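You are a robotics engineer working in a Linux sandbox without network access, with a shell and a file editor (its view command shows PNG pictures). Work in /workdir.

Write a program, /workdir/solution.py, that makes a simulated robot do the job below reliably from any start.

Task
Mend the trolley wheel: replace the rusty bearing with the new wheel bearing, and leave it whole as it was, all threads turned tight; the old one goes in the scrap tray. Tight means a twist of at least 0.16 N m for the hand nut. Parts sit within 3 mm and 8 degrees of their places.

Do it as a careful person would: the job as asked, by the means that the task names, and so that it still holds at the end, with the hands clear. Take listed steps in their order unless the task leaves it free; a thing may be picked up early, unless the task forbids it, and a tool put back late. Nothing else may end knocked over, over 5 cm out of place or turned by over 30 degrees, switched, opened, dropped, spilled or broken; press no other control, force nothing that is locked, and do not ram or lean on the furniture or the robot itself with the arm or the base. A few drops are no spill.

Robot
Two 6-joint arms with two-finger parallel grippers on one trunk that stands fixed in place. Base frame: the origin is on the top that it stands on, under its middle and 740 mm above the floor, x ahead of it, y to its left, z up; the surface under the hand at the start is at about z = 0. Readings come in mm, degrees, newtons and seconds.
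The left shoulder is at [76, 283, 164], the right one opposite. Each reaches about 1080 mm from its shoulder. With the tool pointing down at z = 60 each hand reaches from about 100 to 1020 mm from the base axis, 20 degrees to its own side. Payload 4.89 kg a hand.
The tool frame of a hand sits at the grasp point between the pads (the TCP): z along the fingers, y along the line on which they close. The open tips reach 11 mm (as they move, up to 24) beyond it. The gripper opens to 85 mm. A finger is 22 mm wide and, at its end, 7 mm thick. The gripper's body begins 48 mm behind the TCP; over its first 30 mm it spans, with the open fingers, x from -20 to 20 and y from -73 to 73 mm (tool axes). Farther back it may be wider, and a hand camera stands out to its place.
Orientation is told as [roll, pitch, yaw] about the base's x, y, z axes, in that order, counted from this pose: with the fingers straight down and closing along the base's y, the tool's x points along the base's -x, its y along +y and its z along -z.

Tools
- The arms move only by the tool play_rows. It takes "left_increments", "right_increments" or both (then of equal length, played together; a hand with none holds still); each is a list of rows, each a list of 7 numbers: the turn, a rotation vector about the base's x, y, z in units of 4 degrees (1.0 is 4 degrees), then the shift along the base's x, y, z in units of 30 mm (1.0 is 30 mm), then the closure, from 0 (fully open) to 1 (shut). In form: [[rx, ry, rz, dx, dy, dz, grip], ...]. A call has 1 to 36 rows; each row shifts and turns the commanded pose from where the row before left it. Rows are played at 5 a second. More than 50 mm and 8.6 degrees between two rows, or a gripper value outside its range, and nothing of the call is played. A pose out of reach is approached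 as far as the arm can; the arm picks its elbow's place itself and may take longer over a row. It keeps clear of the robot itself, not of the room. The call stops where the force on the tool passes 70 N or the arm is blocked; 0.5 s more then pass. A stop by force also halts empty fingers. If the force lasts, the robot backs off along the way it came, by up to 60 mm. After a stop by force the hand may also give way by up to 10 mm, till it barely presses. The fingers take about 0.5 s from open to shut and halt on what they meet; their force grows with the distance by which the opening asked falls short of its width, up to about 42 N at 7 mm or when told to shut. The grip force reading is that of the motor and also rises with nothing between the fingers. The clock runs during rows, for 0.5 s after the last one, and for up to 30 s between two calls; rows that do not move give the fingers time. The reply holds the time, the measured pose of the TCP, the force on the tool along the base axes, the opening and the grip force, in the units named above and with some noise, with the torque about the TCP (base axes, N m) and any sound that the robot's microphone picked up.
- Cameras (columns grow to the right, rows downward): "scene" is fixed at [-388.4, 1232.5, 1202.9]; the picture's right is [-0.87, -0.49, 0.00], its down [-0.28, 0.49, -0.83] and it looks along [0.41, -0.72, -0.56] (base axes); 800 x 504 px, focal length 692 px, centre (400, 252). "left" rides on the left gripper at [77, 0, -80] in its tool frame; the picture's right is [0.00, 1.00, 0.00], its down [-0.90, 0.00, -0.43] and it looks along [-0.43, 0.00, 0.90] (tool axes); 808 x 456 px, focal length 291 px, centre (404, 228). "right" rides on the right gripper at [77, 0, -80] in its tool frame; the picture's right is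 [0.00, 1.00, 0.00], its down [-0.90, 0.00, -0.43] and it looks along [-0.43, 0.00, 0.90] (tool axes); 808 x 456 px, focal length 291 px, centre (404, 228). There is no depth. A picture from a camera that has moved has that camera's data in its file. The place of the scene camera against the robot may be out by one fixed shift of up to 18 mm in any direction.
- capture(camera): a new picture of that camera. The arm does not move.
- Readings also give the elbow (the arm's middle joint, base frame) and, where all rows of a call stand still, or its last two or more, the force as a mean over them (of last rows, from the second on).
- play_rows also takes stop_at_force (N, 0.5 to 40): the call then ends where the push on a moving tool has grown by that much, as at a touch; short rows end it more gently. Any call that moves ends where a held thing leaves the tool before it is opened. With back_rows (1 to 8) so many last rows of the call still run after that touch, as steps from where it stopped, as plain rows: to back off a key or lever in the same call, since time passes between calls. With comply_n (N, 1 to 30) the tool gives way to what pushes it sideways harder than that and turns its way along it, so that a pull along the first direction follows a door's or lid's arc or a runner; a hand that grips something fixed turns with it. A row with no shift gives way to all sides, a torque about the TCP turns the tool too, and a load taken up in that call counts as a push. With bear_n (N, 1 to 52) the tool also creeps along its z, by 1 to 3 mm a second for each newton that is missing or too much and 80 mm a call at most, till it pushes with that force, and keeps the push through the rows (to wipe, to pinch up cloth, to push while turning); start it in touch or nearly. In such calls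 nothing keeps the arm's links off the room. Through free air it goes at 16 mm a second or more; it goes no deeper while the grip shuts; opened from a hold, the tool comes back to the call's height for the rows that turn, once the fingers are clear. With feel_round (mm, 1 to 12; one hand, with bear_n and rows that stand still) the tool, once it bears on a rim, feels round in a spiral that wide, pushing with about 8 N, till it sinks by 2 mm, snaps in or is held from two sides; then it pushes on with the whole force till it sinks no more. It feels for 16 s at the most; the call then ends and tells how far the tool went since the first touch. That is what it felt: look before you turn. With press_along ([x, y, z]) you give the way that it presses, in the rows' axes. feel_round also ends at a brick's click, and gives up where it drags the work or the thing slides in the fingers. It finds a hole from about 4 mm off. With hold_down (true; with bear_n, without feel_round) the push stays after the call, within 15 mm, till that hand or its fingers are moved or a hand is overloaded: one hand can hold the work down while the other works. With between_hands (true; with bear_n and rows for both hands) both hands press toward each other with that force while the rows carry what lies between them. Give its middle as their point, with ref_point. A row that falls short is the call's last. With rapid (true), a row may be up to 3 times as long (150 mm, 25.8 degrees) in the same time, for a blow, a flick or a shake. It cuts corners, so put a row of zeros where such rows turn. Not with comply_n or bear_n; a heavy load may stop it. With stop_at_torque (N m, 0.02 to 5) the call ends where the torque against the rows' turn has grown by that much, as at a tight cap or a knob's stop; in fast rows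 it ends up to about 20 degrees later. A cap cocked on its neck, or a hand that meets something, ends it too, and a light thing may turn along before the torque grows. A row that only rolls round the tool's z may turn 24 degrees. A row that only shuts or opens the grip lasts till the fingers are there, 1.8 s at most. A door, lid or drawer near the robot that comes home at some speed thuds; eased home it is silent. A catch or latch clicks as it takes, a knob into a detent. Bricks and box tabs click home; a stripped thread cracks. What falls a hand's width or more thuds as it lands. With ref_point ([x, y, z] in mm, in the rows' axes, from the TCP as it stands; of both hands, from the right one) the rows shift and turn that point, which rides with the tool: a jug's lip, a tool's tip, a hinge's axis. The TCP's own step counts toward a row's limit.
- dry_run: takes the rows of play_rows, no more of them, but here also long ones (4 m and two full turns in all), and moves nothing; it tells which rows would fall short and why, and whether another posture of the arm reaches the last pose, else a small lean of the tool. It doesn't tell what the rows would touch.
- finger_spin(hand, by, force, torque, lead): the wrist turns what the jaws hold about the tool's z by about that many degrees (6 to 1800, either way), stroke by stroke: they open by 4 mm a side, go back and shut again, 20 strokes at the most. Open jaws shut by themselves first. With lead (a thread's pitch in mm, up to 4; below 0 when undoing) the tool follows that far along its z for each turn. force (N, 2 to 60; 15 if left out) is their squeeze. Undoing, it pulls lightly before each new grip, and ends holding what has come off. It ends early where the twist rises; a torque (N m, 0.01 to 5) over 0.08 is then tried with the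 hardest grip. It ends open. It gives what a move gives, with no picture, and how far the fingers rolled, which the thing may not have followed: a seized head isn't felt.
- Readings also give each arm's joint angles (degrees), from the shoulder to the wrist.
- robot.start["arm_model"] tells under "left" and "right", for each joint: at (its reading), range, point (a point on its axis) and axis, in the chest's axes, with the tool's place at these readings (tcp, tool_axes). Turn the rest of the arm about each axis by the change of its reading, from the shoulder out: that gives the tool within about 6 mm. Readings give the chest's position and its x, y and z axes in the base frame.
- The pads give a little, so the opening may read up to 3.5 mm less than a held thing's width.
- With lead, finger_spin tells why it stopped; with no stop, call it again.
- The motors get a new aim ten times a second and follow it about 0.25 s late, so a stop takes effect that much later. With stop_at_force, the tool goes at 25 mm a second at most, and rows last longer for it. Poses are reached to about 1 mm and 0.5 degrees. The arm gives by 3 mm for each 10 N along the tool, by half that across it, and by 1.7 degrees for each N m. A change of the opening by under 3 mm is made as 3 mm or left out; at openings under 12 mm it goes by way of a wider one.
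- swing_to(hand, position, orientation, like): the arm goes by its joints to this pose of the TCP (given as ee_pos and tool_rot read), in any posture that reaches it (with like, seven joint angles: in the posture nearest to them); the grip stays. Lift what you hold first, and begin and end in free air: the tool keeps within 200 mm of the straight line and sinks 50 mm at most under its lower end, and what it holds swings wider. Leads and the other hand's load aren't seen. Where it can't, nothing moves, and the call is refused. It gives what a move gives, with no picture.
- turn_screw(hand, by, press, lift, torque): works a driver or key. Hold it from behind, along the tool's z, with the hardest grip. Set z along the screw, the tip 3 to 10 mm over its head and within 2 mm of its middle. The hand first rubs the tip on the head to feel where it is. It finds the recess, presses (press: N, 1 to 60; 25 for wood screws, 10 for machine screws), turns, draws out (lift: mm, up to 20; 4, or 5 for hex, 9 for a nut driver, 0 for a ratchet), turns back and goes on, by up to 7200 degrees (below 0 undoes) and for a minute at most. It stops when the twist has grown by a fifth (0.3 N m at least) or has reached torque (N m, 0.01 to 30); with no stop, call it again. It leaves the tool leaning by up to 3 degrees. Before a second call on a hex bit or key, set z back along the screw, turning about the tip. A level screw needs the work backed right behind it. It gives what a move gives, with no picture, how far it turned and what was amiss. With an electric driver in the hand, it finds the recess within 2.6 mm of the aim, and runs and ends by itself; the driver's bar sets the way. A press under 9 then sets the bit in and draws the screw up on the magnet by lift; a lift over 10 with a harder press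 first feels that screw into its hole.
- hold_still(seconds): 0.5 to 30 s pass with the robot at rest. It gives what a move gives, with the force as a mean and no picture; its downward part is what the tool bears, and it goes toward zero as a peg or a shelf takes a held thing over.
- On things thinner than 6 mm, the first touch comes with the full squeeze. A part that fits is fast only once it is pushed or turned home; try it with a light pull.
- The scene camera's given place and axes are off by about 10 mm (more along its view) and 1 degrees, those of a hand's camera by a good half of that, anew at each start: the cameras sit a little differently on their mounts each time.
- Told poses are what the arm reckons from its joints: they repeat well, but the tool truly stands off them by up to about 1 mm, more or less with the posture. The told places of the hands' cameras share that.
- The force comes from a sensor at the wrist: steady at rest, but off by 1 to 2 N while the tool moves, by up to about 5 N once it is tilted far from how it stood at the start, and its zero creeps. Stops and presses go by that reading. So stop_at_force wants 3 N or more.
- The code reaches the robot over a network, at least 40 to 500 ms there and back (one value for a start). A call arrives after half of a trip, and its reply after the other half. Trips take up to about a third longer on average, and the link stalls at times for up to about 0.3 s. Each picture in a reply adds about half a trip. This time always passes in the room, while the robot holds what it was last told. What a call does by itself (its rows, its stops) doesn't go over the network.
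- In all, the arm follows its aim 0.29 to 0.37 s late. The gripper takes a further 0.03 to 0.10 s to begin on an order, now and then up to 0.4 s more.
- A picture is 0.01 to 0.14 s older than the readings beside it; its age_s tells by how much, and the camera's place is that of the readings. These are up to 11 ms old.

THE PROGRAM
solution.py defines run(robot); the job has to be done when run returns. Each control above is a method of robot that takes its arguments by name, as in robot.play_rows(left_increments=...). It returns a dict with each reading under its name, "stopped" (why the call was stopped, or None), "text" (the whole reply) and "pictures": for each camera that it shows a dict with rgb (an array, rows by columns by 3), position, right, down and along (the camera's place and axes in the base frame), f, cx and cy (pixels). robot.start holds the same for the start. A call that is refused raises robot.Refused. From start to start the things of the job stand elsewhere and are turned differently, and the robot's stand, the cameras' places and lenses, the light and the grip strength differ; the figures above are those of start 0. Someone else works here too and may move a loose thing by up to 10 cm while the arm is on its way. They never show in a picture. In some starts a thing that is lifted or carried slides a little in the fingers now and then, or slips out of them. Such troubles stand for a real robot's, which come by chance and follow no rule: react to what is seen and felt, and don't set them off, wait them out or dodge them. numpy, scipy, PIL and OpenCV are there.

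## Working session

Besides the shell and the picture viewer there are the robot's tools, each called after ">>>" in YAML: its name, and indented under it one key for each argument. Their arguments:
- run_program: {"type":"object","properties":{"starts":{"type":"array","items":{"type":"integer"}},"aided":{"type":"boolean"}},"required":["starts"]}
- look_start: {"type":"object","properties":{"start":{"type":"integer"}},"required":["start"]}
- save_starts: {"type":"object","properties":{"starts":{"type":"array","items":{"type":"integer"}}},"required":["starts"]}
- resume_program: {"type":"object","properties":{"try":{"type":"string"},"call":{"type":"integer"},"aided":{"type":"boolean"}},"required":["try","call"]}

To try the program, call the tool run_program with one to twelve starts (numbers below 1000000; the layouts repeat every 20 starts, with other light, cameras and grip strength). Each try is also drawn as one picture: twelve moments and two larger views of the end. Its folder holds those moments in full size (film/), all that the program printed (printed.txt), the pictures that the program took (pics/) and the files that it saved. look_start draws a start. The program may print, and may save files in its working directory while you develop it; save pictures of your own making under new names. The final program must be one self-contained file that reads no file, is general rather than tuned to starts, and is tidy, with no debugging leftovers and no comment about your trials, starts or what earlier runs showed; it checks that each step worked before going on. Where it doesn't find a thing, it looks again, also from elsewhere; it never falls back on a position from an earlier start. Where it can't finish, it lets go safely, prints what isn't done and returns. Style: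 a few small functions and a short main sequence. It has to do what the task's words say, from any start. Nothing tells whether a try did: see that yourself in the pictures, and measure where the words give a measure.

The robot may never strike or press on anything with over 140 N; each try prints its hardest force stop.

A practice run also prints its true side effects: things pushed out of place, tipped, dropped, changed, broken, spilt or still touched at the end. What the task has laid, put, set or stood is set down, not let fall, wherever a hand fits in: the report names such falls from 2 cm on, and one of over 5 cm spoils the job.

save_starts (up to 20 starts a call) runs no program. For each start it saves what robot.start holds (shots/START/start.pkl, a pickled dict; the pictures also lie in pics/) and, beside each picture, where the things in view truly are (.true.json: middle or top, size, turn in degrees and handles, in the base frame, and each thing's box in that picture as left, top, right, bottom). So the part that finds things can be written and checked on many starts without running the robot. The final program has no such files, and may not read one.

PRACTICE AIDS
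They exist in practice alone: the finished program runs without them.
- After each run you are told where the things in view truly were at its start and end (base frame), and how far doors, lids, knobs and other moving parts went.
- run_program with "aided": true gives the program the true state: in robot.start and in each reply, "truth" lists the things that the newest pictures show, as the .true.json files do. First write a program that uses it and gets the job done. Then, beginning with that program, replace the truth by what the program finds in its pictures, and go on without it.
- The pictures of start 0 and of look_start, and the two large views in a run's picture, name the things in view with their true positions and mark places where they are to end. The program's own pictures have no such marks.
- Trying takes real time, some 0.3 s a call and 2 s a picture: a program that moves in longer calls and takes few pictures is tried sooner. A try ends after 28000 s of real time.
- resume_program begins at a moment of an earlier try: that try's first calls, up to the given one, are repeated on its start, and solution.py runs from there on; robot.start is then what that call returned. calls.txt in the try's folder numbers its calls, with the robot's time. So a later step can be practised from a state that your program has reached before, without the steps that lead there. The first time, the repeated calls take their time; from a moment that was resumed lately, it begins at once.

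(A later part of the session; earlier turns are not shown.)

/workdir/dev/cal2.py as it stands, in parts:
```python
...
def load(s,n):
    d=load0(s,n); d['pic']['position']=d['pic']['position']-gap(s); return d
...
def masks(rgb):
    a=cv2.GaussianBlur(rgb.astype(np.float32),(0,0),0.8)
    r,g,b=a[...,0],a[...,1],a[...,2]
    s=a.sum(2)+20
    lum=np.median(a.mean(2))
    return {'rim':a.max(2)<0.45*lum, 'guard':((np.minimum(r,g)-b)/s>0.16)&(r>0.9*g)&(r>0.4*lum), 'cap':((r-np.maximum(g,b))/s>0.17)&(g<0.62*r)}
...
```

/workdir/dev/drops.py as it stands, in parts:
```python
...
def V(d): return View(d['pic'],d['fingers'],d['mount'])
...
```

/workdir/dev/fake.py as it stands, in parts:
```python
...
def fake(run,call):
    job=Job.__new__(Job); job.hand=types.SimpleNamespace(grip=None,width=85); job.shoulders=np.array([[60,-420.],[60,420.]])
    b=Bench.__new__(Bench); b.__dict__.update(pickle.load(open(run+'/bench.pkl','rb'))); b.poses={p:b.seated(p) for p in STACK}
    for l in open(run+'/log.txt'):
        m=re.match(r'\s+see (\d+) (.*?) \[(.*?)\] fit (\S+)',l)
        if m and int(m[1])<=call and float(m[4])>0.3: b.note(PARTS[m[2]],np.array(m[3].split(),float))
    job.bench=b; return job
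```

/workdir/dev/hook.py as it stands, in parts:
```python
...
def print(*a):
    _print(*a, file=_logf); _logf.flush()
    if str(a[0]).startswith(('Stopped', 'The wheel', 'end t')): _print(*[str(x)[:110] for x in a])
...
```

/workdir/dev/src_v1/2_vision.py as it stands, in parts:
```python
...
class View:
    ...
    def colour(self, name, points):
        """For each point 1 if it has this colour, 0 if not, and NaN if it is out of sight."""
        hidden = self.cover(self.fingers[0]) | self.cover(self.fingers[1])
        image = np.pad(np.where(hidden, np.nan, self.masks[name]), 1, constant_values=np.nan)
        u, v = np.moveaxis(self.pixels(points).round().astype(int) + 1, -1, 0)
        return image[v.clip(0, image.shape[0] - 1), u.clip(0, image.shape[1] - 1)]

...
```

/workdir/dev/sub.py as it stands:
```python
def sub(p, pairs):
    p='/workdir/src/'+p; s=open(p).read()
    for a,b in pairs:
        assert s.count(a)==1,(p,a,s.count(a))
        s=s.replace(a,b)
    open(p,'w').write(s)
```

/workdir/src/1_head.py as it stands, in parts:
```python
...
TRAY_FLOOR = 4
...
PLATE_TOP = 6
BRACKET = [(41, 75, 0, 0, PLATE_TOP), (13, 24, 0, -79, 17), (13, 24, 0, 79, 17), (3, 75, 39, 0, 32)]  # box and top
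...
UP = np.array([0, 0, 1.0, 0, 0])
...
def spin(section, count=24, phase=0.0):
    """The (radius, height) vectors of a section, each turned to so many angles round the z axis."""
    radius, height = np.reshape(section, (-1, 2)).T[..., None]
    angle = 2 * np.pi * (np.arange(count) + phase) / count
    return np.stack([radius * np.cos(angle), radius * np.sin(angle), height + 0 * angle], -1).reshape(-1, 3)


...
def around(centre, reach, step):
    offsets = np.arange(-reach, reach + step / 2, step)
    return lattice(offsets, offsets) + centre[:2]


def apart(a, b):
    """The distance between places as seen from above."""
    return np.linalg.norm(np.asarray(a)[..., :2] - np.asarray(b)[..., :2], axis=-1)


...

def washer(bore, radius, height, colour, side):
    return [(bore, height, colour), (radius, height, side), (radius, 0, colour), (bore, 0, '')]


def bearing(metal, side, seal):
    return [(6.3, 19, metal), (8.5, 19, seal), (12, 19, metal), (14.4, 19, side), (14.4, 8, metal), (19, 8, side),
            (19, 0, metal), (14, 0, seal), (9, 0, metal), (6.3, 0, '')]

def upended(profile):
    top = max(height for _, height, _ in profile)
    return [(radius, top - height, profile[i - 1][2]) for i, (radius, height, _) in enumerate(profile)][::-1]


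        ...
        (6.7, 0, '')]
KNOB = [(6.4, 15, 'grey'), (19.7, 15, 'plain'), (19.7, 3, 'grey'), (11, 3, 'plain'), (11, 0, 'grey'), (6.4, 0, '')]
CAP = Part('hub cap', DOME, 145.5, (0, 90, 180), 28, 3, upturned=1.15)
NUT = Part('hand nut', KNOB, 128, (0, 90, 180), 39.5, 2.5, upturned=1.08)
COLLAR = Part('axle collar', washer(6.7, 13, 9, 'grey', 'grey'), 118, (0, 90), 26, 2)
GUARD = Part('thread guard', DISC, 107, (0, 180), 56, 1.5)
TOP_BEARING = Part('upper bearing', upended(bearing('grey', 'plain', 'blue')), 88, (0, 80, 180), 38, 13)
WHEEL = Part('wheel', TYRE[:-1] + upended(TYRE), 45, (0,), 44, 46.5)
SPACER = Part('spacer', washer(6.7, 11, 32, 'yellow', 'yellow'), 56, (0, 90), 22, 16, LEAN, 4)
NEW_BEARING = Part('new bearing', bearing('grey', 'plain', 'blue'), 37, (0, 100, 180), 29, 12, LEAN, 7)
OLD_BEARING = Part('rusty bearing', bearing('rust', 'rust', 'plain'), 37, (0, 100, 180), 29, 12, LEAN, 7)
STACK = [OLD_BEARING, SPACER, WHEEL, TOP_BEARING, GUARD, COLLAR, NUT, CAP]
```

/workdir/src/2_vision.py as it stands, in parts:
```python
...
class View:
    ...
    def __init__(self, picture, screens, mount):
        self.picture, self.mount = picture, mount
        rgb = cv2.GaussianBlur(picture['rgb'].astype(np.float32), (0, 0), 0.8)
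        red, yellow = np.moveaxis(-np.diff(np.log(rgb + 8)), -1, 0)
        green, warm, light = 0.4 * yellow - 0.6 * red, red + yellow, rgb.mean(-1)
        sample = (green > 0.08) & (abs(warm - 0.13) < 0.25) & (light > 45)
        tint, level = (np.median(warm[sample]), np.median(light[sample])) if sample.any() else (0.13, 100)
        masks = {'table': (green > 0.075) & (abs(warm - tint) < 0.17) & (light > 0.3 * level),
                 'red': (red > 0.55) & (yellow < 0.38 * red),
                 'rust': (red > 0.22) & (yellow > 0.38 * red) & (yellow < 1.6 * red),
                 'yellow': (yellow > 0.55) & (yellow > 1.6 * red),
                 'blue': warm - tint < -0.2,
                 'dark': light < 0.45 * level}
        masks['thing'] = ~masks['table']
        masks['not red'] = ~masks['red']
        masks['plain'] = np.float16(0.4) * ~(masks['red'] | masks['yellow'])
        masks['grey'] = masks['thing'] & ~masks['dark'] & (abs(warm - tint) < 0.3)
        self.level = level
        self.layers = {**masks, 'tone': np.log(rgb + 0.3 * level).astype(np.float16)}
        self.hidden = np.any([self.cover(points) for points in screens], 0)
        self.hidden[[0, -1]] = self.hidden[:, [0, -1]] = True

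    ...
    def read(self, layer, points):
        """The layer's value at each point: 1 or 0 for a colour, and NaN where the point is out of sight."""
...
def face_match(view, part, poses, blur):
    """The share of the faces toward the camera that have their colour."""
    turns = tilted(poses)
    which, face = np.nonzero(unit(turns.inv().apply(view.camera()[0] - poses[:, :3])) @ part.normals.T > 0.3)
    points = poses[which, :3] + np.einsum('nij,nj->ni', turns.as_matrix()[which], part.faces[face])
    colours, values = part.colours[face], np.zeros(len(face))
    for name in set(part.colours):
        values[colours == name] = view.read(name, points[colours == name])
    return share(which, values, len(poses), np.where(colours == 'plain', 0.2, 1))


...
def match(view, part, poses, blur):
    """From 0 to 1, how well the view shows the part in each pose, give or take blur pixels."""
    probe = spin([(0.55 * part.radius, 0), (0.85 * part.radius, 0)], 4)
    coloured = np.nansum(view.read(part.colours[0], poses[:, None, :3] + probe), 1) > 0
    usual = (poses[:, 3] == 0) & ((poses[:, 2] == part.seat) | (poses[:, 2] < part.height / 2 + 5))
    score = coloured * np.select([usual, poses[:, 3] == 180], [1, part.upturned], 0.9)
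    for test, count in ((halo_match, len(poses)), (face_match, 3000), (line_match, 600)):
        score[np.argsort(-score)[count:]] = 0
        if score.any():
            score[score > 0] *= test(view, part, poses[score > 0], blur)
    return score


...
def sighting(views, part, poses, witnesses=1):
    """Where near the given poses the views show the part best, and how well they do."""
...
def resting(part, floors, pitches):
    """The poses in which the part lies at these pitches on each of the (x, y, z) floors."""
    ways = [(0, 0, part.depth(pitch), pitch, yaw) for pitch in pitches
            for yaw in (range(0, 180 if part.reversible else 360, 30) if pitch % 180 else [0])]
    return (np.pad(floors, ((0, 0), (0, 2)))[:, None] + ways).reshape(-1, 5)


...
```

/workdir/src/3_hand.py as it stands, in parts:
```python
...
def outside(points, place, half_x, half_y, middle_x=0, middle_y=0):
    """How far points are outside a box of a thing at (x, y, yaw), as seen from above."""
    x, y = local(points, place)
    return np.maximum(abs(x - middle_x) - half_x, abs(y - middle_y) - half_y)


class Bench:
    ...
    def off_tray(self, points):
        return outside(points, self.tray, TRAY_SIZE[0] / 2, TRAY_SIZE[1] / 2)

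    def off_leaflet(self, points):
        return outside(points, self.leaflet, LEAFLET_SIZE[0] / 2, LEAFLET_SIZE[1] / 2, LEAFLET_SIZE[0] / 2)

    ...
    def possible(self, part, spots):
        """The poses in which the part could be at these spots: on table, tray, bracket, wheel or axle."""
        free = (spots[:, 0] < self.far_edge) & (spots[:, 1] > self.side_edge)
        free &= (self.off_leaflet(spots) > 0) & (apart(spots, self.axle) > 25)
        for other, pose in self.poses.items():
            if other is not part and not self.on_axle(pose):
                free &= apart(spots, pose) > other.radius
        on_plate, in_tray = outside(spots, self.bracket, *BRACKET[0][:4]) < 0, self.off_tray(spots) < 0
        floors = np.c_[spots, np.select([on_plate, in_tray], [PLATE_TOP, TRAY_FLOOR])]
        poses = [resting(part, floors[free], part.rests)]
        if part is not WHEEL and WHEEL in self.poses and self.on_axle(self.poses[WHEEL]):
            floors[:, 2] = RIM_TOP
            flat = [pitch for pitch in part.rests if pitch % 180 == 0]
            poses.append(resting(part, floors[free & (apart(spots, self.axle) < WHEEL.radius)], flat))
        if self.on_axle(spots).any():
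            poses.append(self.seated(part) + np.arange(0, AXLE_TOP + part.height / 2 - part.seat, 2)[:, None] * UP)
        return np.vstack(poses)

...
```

View /tmp/a.png

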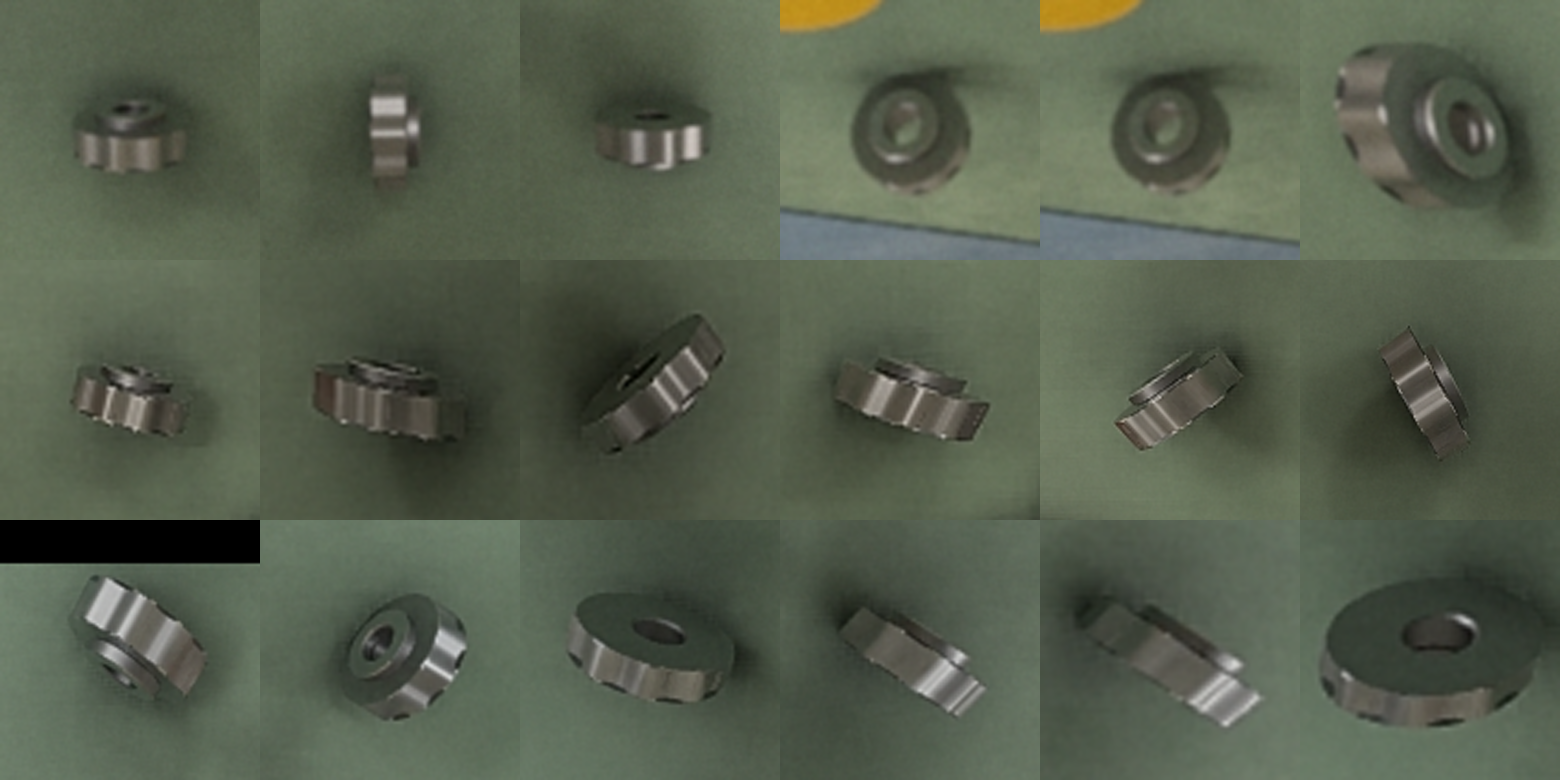

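```bash
cd /workdir && python3 dev/t_drop.py 2 > /tmp/before.txt 2>&1; cat > /tmp/e6.py <<'E'
exec(open('dev/sub.py').read())
sub('1_head.py',[
("KNOB = [(6.4, 15, 'grey'), (19.7, 15, 'plain'), (19.7, 3, 'grey'), (11, 3, 'plain'), (11, 0, 'grey'), (6.4, 0, '')]",
 "KNOB = [(6.4, 15, 'steel'), (19.7, 15, 'steel'), (19.7, 3, 'steel'), (11, 3, 'steel'), (11, 0, 'steel'), (6.4, 0, '')]"),
("""def washer(bore, radius, height, colour, side):
    return [(bore, height, colour), (radius, height, side), (radius, 0, colour), (bore, 0, '')]


def bearing(metal, side, seal):
    return [(6.3, 19, metal), (8.5, 19, seal), (12, 19, metal), (14.4, 19, side), (14.4, 8, metal), (19, 8, side),
""","""def sleeve(radius, height, colour):
    return [(6.7, height, colour), (radius, height, colour), (radius, 0, colour), (6.7, 0, '')]


def bearing(metal, seal):
    return [(6.3, 19, metal), (8.5, 19, seal), (12, 19, metal), (14.4, 19, metal), (14.4, 8, metal), (19, 8, metal),
"""),
("washer(6.7, 13, 9, 'grey', 'grey')","sleeve(13, 9, 'grey')"),
("washer(6.7, 11, 32, 'yellow', 'yellow')","sleeve(11, 32, 'yellow')"),
("upended(bearing('grey', 'plain', 'blue'))","upended(bearing('steel', 'blue'))"),
("bearing('grey', 'plain', 'blue'), 37","bearing('steel', 'blue'), 37"),
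("bearing('rust', 'rust', 'plain')","bearing('rust', 'plain')"),
])
sub('2_vision.py',[
("masks['grey'] = masks['thing']","masks['grey'] = masks['steel'] = masks['thing']"),
('''"""The share of the faces toward the camera that have their colour."""''','''"""The share of the faces toward the camera that have their colour. Steel mirrors the table unless it faces up."""'''),
("""    points = poses[which, :3] + np.einsum('nij,nj->ni', turns.as_matrix()[which], part.faces[face])
    colours, values = part.colours[face], np.zeros(len(face))
    for name in set(part.colours):
""","""    axes, colours, values = turns.as_matrix()[which], part.colours[face], np.zeros(len(face))
    points = poses[which, :3] + np.einsum('nij,nj->ni', axes, part.faces[face])
    colours = np.where((colours == 'steel') & ((axes[:, 2] * part.normals[face]).sum(1) < 0.4), 'plain', colours)
    for name in {'plain', *part.colours}:
"""),
("probe = spin([(0.55 * part.radius, 0), (0.85 * part.radius, 0)], 4)","probe = part.radius * np.vstack([spin([(0.55, 0), (0.85, 0)], 4), UP[:3]])"),
])
sub('3_hand.py',[
("""        free &= (self.off_leaflet(spots) > 0) & (apart(spots, self.axle) > 25)
""","""        free &= (self.off_leaflet(spots) > 0) & (apart(spots, self.axle) > 25)
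        plate, *walls = (outside(spots, self.bracket, *box) for *box, _ in BRACKET)
"""),
("""        on_plate, in_tray = outside(spots, self.bracket, *BRACKET[0][:4]) < 0, self.off_tray(spots) < 0
        floors = np.c_[spots, np.select([on_plate, in_tray], [PLATE_TOP, TRAY_FLOOR])]
        poses = [resting(part, floors[free], part.rests)]
""","""        floors = np.c_[spots, np.select([plate < 0, self.off_tray(spots) < 0], [PLATE_TOP, TRAY_FLOOR])]
        poses = [resting(part, floors[free & (np.min(walls, 0) > 0)], part.rests)]
"""),
])
E
python3 /tmp/e6.py; python3 dev/t_drop.py 2 > /tmp/after.txt 2>&1; paste -d'\n' <(grep -E "bearing|nut" /tmp/before.txt | grep -v rusty) <(grep -E "bearing|nut" /tmp/after.txt | grep -v rusty) | sed -E 's/ +/ /g; s/\([0-9.]+s\)//g; s/\. / /g; s/at \[[^]]*\]//' | cut -c1-150 | head -60
cat > /tmp/n9.py <<'E'
exec(open('/workdir/dev/drops.py').read())
for run,ns in (('028_start1',[205,208,211]),('028_start2',[199,202,205]),('028_start2',[224,229]),('028_start7',[245,248]),('028_start7',[254,260])):
    ds=[pickle.load(open('/workdir/runs/%s/v%04d.pkl'%(run,n),'rb')) for n in ns]; vs=[V(d) for d in ds]
    o=[o for o in ds[0]['truth'] if o['name']=='hand nut'][0]; c=np.array(o['centre'])
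    P=resting(NUT,np.c_[around(c+1,30,3),np.zeros(441)],NUT.rests)
    q,f=sighting(vs,NUT,P,2); q2,f2=sighting(vs,NUT,P[(P[:,3]!=90)|(abs((P[:,4]-q[4]+180)%360-180)>90)],2); print(run,o['yaw'],q-np.r_[c,0,0],round(f,2),'| next',q2[3:],round(f2,2))
E
python3 /tmp/n9.py
```

```text
15 hand nut true [ 13 -124 8.] t 0 | far [ -95 -139 -0.] t 180 0.68  false 0.70 t180  | near [-0.5 0.4 -0.5] t 0 0.62 
15 hand nut true [ 13 -124 8.] t 0 | far [-1 -0 -0.] t 0 0.59  false 0.45 t90  | near [-0.5 0.4 -0.5] t 0 0.62 
15 upper bearing true [-38 8 106.] t 18 | far [ 6 -1 -10.] t 180 0.41  false 0.19 t0  | near [-1.1 0.8 -9.5] t 0 0.37 
15 upper bearing true [-38 8 106.] t 18 | far [ 6 -1 -10.] t 180 0.41  false 0.36 t80  | near [-1.1 0.8 -9.5] t 0 0.37 
16 hand nut true [ -0 -1 146.] t 0 | far [ 0 0 -2.] t 0 0.41  false 0.28 t180 
16 hand nut true [ -0 -1 146.] t 0 | far [ 0 0 -2.] t 0 0.41  false 0.35 t90 
16 hand nut true [-198 58 8.] t 0 | far [-0 1 -0.] t 0 0.71  false 0.20 t180  | near [-0.1 0.9 -0.5] t 0 0.63 
16 hand nut true [-198 58 8.] t 0 | far [-0 1 -0.] t 0 0.71  false 0.42 t90  | near [-0.1 0.9 -0.5] t 0 0.63 
16 upper bearing true [-0 -1 98.] t180 | far [-1 1 -0.] t 0 0.60  false 0.28 t0 
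16 upper bearing true [-0 -1 98.] t180 | far [-1 1 -0.] t 0 0.60  false 0.32 t80 
16 upper bearing true [-115 -4 10.] t 0 | far [-0 2 -0.] t 180 0.44  false 0.32 t0  | near [-0.3 1.1 -0.5] t 180 0.54 
16 upper bearing true [-115 -4 10.] t 0 | far [-0 2 -0.] t 180 0.44  false 0.35 t80  | near [-0.3 1.1 -0.5] t 180 0.54 
18 hand nut true [-170 -75 8.] t 0 | far [-0 0 -0.] t 0 0.64  false 0.34 t90  | near [-0.2 -0.5 -0.5] t 0 0.64 
18 hand nut true [-170 -75 8.] t 0 | far [-0 0 -0.] t 0 0.64  false 0.34 t90  | near [-0.2 -0.5 -0.5] t 0 0.64 
18 upper bearing true [-31 -33 96.] t 0 | far [-138 -42 -86.] t 0 0.34  false 0.34 t0  | near [0.3 0.2 0.5] t 180 0.50 
18 upper bearing true [-31 -33 96.] t 0 | far [ 25 -46 -78.] t 80 0.45  false 0.45 t80  | near [0.3 0.2 0.5] t 180 0.50 
19 hand nut true [-154 -97 8.] t 0 | far [-0 1 -0.] t 0 0.67  false 0.39 t180  | near [-0.2 0.5 -0.5] t 0 0.61 
19 hand nut true [-154 -97 8.] t 0 | far [-0 1 -0.] t 0 0.67  false 0.39 t180  | near [-0.2 0.5 -0.5] t 0 0.61 
19 upper bearing true [ -7 -35 97.] t178 | far [ 20 -139 -88.] t 180 0.52  false 0.52 t180  | near [-1.1 0.3 -0.5] t 0 0.56 
19 upper bearing true [ -7 -35 97.] t178 | far [ 9 -50 -79.] t 80 0.36  false 0.36 t80  | near [-1.1 0.3 -0.5] t 0 0.56 
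20 hand nut true [-174 -176 8.] t 0 | far [ 0 0 -0.] t 0 0.69  false 0.42 t180  | near [ 0.2 -0 -0.5] t 0 0.64 
20 hand nut true [-174 -176 8.] t 0 | far [ 0 0 -0.] t 0 0.69  false 0.42 t180  | near [ 0.2 -0 -0.5] t 0 0.64 
028_start1 -135.0 [ -0.8   0.7   0.7  90.  312.4] 0.39 | next [ 90.  145.6] 0.25
028_start2 76.0 [  0.6  -1.6  -0.3  90.  343.8] 0.43 | next [ 90.  167.2] 0.4
028_start2 76.0 [  1.5  -0.5  -0.3  90.  347.3] 0.4 | next [ 90.  164.5] 0.32
028_start7 -166.0 [  0.4   0.7   0.7  90.  104.7] 0.39 | next [ 90.  279.3] 0.39
028_start7 -166.0 [  0.3   0.3   0.7  90.  101.8] 0.43 | next [ 90.  280.6] 0.25
```

```bash
cd /workdir && cat dev/fake.py | head -40; cat > /tmp/n10.py <<'E'
exec(open('/workdir/dev/fake.py').read())
import re
for run in sorted(glob.glob('/workdir/runs/028_start*')+glob.glob('/workdir/runs/024_start3*')):
    L=open(run+'/log.txt').read(); seen=[]; out=[]
    for n,name,pose,fit in re.findall(r'see (\d+) (hand nut|upper bearing|axle collar) \[([^]]*)\] fit ([\d.]+) v3',L):
        g=np.array(pose.split(),float)
        if float(fit)>0.4 or float(fit)<0.1 or any(apart(g,s)<25 for s in seen): continue
        seen.append(g); fs=[f for f in sorted(glob.glob(run+'/v*.pkl')) if int(f[-8:-4])<=int(n)][-3:]
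        vs=[V(pickle.load(open(f,'rb'))) for f in fs]; job=fake(run,int(n)); b=job.bench; res=[]
        for p in (NUT,TOP_BEARING,COLLAR):
            q,f=sighting(vs,p,b.possible(p,around(g,30,3)),2); res.append('%.2f t%d'%(f,q[3]))
        print(run[-7:],n,name,(g[:2]-b.axle).round(),fit,res)
E
python3 /tmp/n10.py 2>&1 | tail -45
```

```text
import pickle, sys, time, glob, re, types
import numpy as np
src=''.join(open(f).read() for f in sorted(glob.glob('/workdir/src/[1234]_*.py')))
exec(compile(src,'src','exec'))
PARTS={p.name:p for p in STACK+[NEW_BEARING]}
np.set_printoptions(precision=1,suppress=True,linewidth=170)
def V(d): return View(d['pic'],d['fingers'],d['mount'])
def fake(run,call):
    job=Job.__new__(Job); job.hand=types.SimpleNamespace(grip=None,width=85); job.shoulders=np.array([[60,-420.],[60,420.]])
    b=Bench.__new__(Bench); b.__dict__.update(pickle.load(open(run+'/bench.pkl','rb'))); b.poses={p:b.seated(p) for p in STACK}
    for l in open(run+'/log.txt'):
        m=re.match(r'\s+see (\d+) (.*?) \[(.*?)\] fit (\S+)',l)
        if m and int(m[1])<=call and float(m[4])>0.3: b.note(PARTS[m[2]],np.array(m[3].split(),float))
    job.bench=b; return job
start30 200 upper bearing [-5. 82.] 0.22 ['0.41 t90', '0.53 t80', '0.29 t90']
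start30 940 upper bearing [ -4. -85.] 0.19 ['0.22 t90', '0.22 t80', '0.35 t90']
start30 2146 upper bearing [ 262. -605.] 0.16 ['0.17 t90', '0.24 t80', '0.24 t90']
start33 801 axle collar [80. -5.] 0.18 ['0.29 t90', '0.27 t80', '0.26 t90']
start33 814 axle collar [  0. -91.] 0.32 ['0.40 t90', '0.50 t80', '0.29 t90']
start33 836 axle collar [ 34. -19.] 0.26 ['0.37 t90', '0.38 t80', '0.33 t90']
start33 930 axle collar [-34.  10.] 0.27 ['0.21 t90', '0.24 t80', '0.29 t90']
start33 1011 axle collar [ 0. 91.] 0.31 ['0.30 t90', '0.31 t80', '0.29 t90']
start33 1025 axle collar [ 251. -281.] 0.20 ['0.23 t90', '0.23 t80', '0.21 t0']
_start1 221 hand nut [ -1. -84.] 0.26 ['0.26 t90', '0.21 t80', '0.36 t90']
_start1 230 hand nut [ -54. -211.] 0.14 ['0.11 t90', '0.08 t80', '0.15 t90']
_start1 307 hand nut [-6. -2.] 0.24 ['0.25 t90', '0.59 t0', '0.37 t90']
_start1 420 hand nut [61. 11.] 0.13 ['0.32 t90', '0.24 t80', '0.30 t90']
_start1 458 hand nut [17. 38.] 0.25 ['0.28 t90', '0.52 t0', '0.30 t90']
_start1 611 hand nut [ 2. 86.] 0.32 ['0.32 t90', '0.22 t80', '0.39 t90']
_start1 621 hand nut [-24.  28.] 0.19 ['0.30 t90', '0.56 t0', '0.31 t90']
_start1 650 hand nut [ 31. -27.] 0.22 ['0.32 t90', '0.59 t0', '0.34 t90']
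_start1 1113 hand nut [ 236. -604.] 0.16 ['0.19 t90', '0.21 t80', '0.20 t90']
_start1 1212 hand nut [-395.  -95.] 0.20 ['0.21 t90', '0.23 t80', '0.24 t90']
_start1 1633 hand nut [32. 11.] 0.27 ['0.35 t90', '0.30 t80', '0.62 t0']
_start1 1733 hand nut [ 118. -422.] 0.19 ['0.38 t90', '0.23 t80', '0.32 t90']
_start2 234 hand nut [  2. -84.] 0.27 ['0.31 t90', '0.20 t80', '0.31 t90']
_start2 289 hand nut [78.  3.] 0.20 ['0.33 t90', '0.29 t80', '0.30 t90']
_start2 300 hand nut [-18.  29.] 0.21 ['0.24 t90', '0.57 t0', '0.32 t90']
_start2 310 hand nut [37. 21.] 0.15 ['0.28 t90', '0.61 t0', '0.23 t90']
_start2 718 hand nut [ 36. -12.] 0.24 ['0.32 t90', '0.25 t80', '0.63 t0']
_start2 756 hand nut [-5. 85.] 0.32 ['0.32 t90', '0.46 t80', '0.31 t90']
_start2 832 hand nut [-241.  -46.] 0.21 ['0.21 t90', '0.21 t80', '0.26 t90']
_start2 941 hand nut [-4.  3.] 0.24 ['0.25 t90', '0.25 t80', '0.59 t0']
_start2 1085 hand nut [-13. -59.] 0.20 ['0.31 t90', '0.33 t80', '0.25 t90']
_start2 1188 hand nut [  9. -20.] 0.21 ['0.24 t90', '0.30 t80', '0.64 t0']
_start7 260 hand nut [ -0. -85.] 0.28 ['0.22 t90', '0.21 t80', '0.37 t90']
_start7 273 hand nut [131. -16.] 0.19 ['0.31 t90', '0.35 t80', '0.45 t90']
_start7 292 hand nut [20. 94.] 0.16 ['0.24 t180', '0.45 t80', '0.27 t90']
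_start7 408 hand nut [34. 29.] 0.16 ['0.30 t90', '0.57 t0', '0.29 t90']
_start7 431 hand nut [218. 235.] 0.14 ['0.17 t90', '0.22 t80', '0.18 t90']
_start7 470 hand nut [151.  86.] 0.13 ['0.21 t90', '0.27 t80', '0.21 t90']
_start7 485 hand nut [84. 22.] 0.15 ['0.21 t90', '0.24 t80', '0.18 t90']
_start7 498 hand nut [ 42. -17.] 0.22 ['0.32 t90', '0.30 t80', '0.38 t90']
_start7 574 hand nut [-4. 86.] 0.31 ['0.34 t90', '0.37 t80', '0.25 t0']
_start7 599 hand nut [-7. -1.] 0.25 ['0.24 t0', '0.60 t0', '0.28 t90']
_start7 845 hand nut [-31.  16.] 0.19 ['0.22 t90', '0.34 t80', '0.54 t0']
_start7 913 hand nut [-273. -109.] 0.20 ['0.21 t90', '0.21 t80', '0.28 t90']
_start7 998 hand nut [ 18. -37.] 0.21 ['0.27 t90', '0.26 t80', '0.52 t0']
```

```bash
cd /workdir; ls; ls dev src; wc -l src/*; cat dev/build.sh
```

```text
__pycache__
data
dev
pics
runs
shots
solution.py
src
start0
dev:
base.py
brief.py
build.sh
cal1.py
cal2.py
clean_v2.py
drop.py
drops.py
exp_survey.py
exp_tilt.py
fake.py
flip.py
hook.py
lay.py
mounts.pkl
off.py
sheet.py
src_v1
sub.py
sum.py
t_drop.py
t_hover.py

src:
1_head.py
2_vision.py
3_hand.py
4_job.py
  234 src/1_head.py
  238 src/2_vision.py
  206 src/3_hand.py
  381 src/4_job.py
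 1059 total
#!/bin/sh
cd /workdir
cat src/[0-9]_*.py > solution.py
if [ "$1" != clean ]; then sed "s/^DROP = .*/DROP = ${1:-0.0}/" dev/hook.py >> solution.py; fi
python3 -m py_compile solution.py && wc -l solution.py
```

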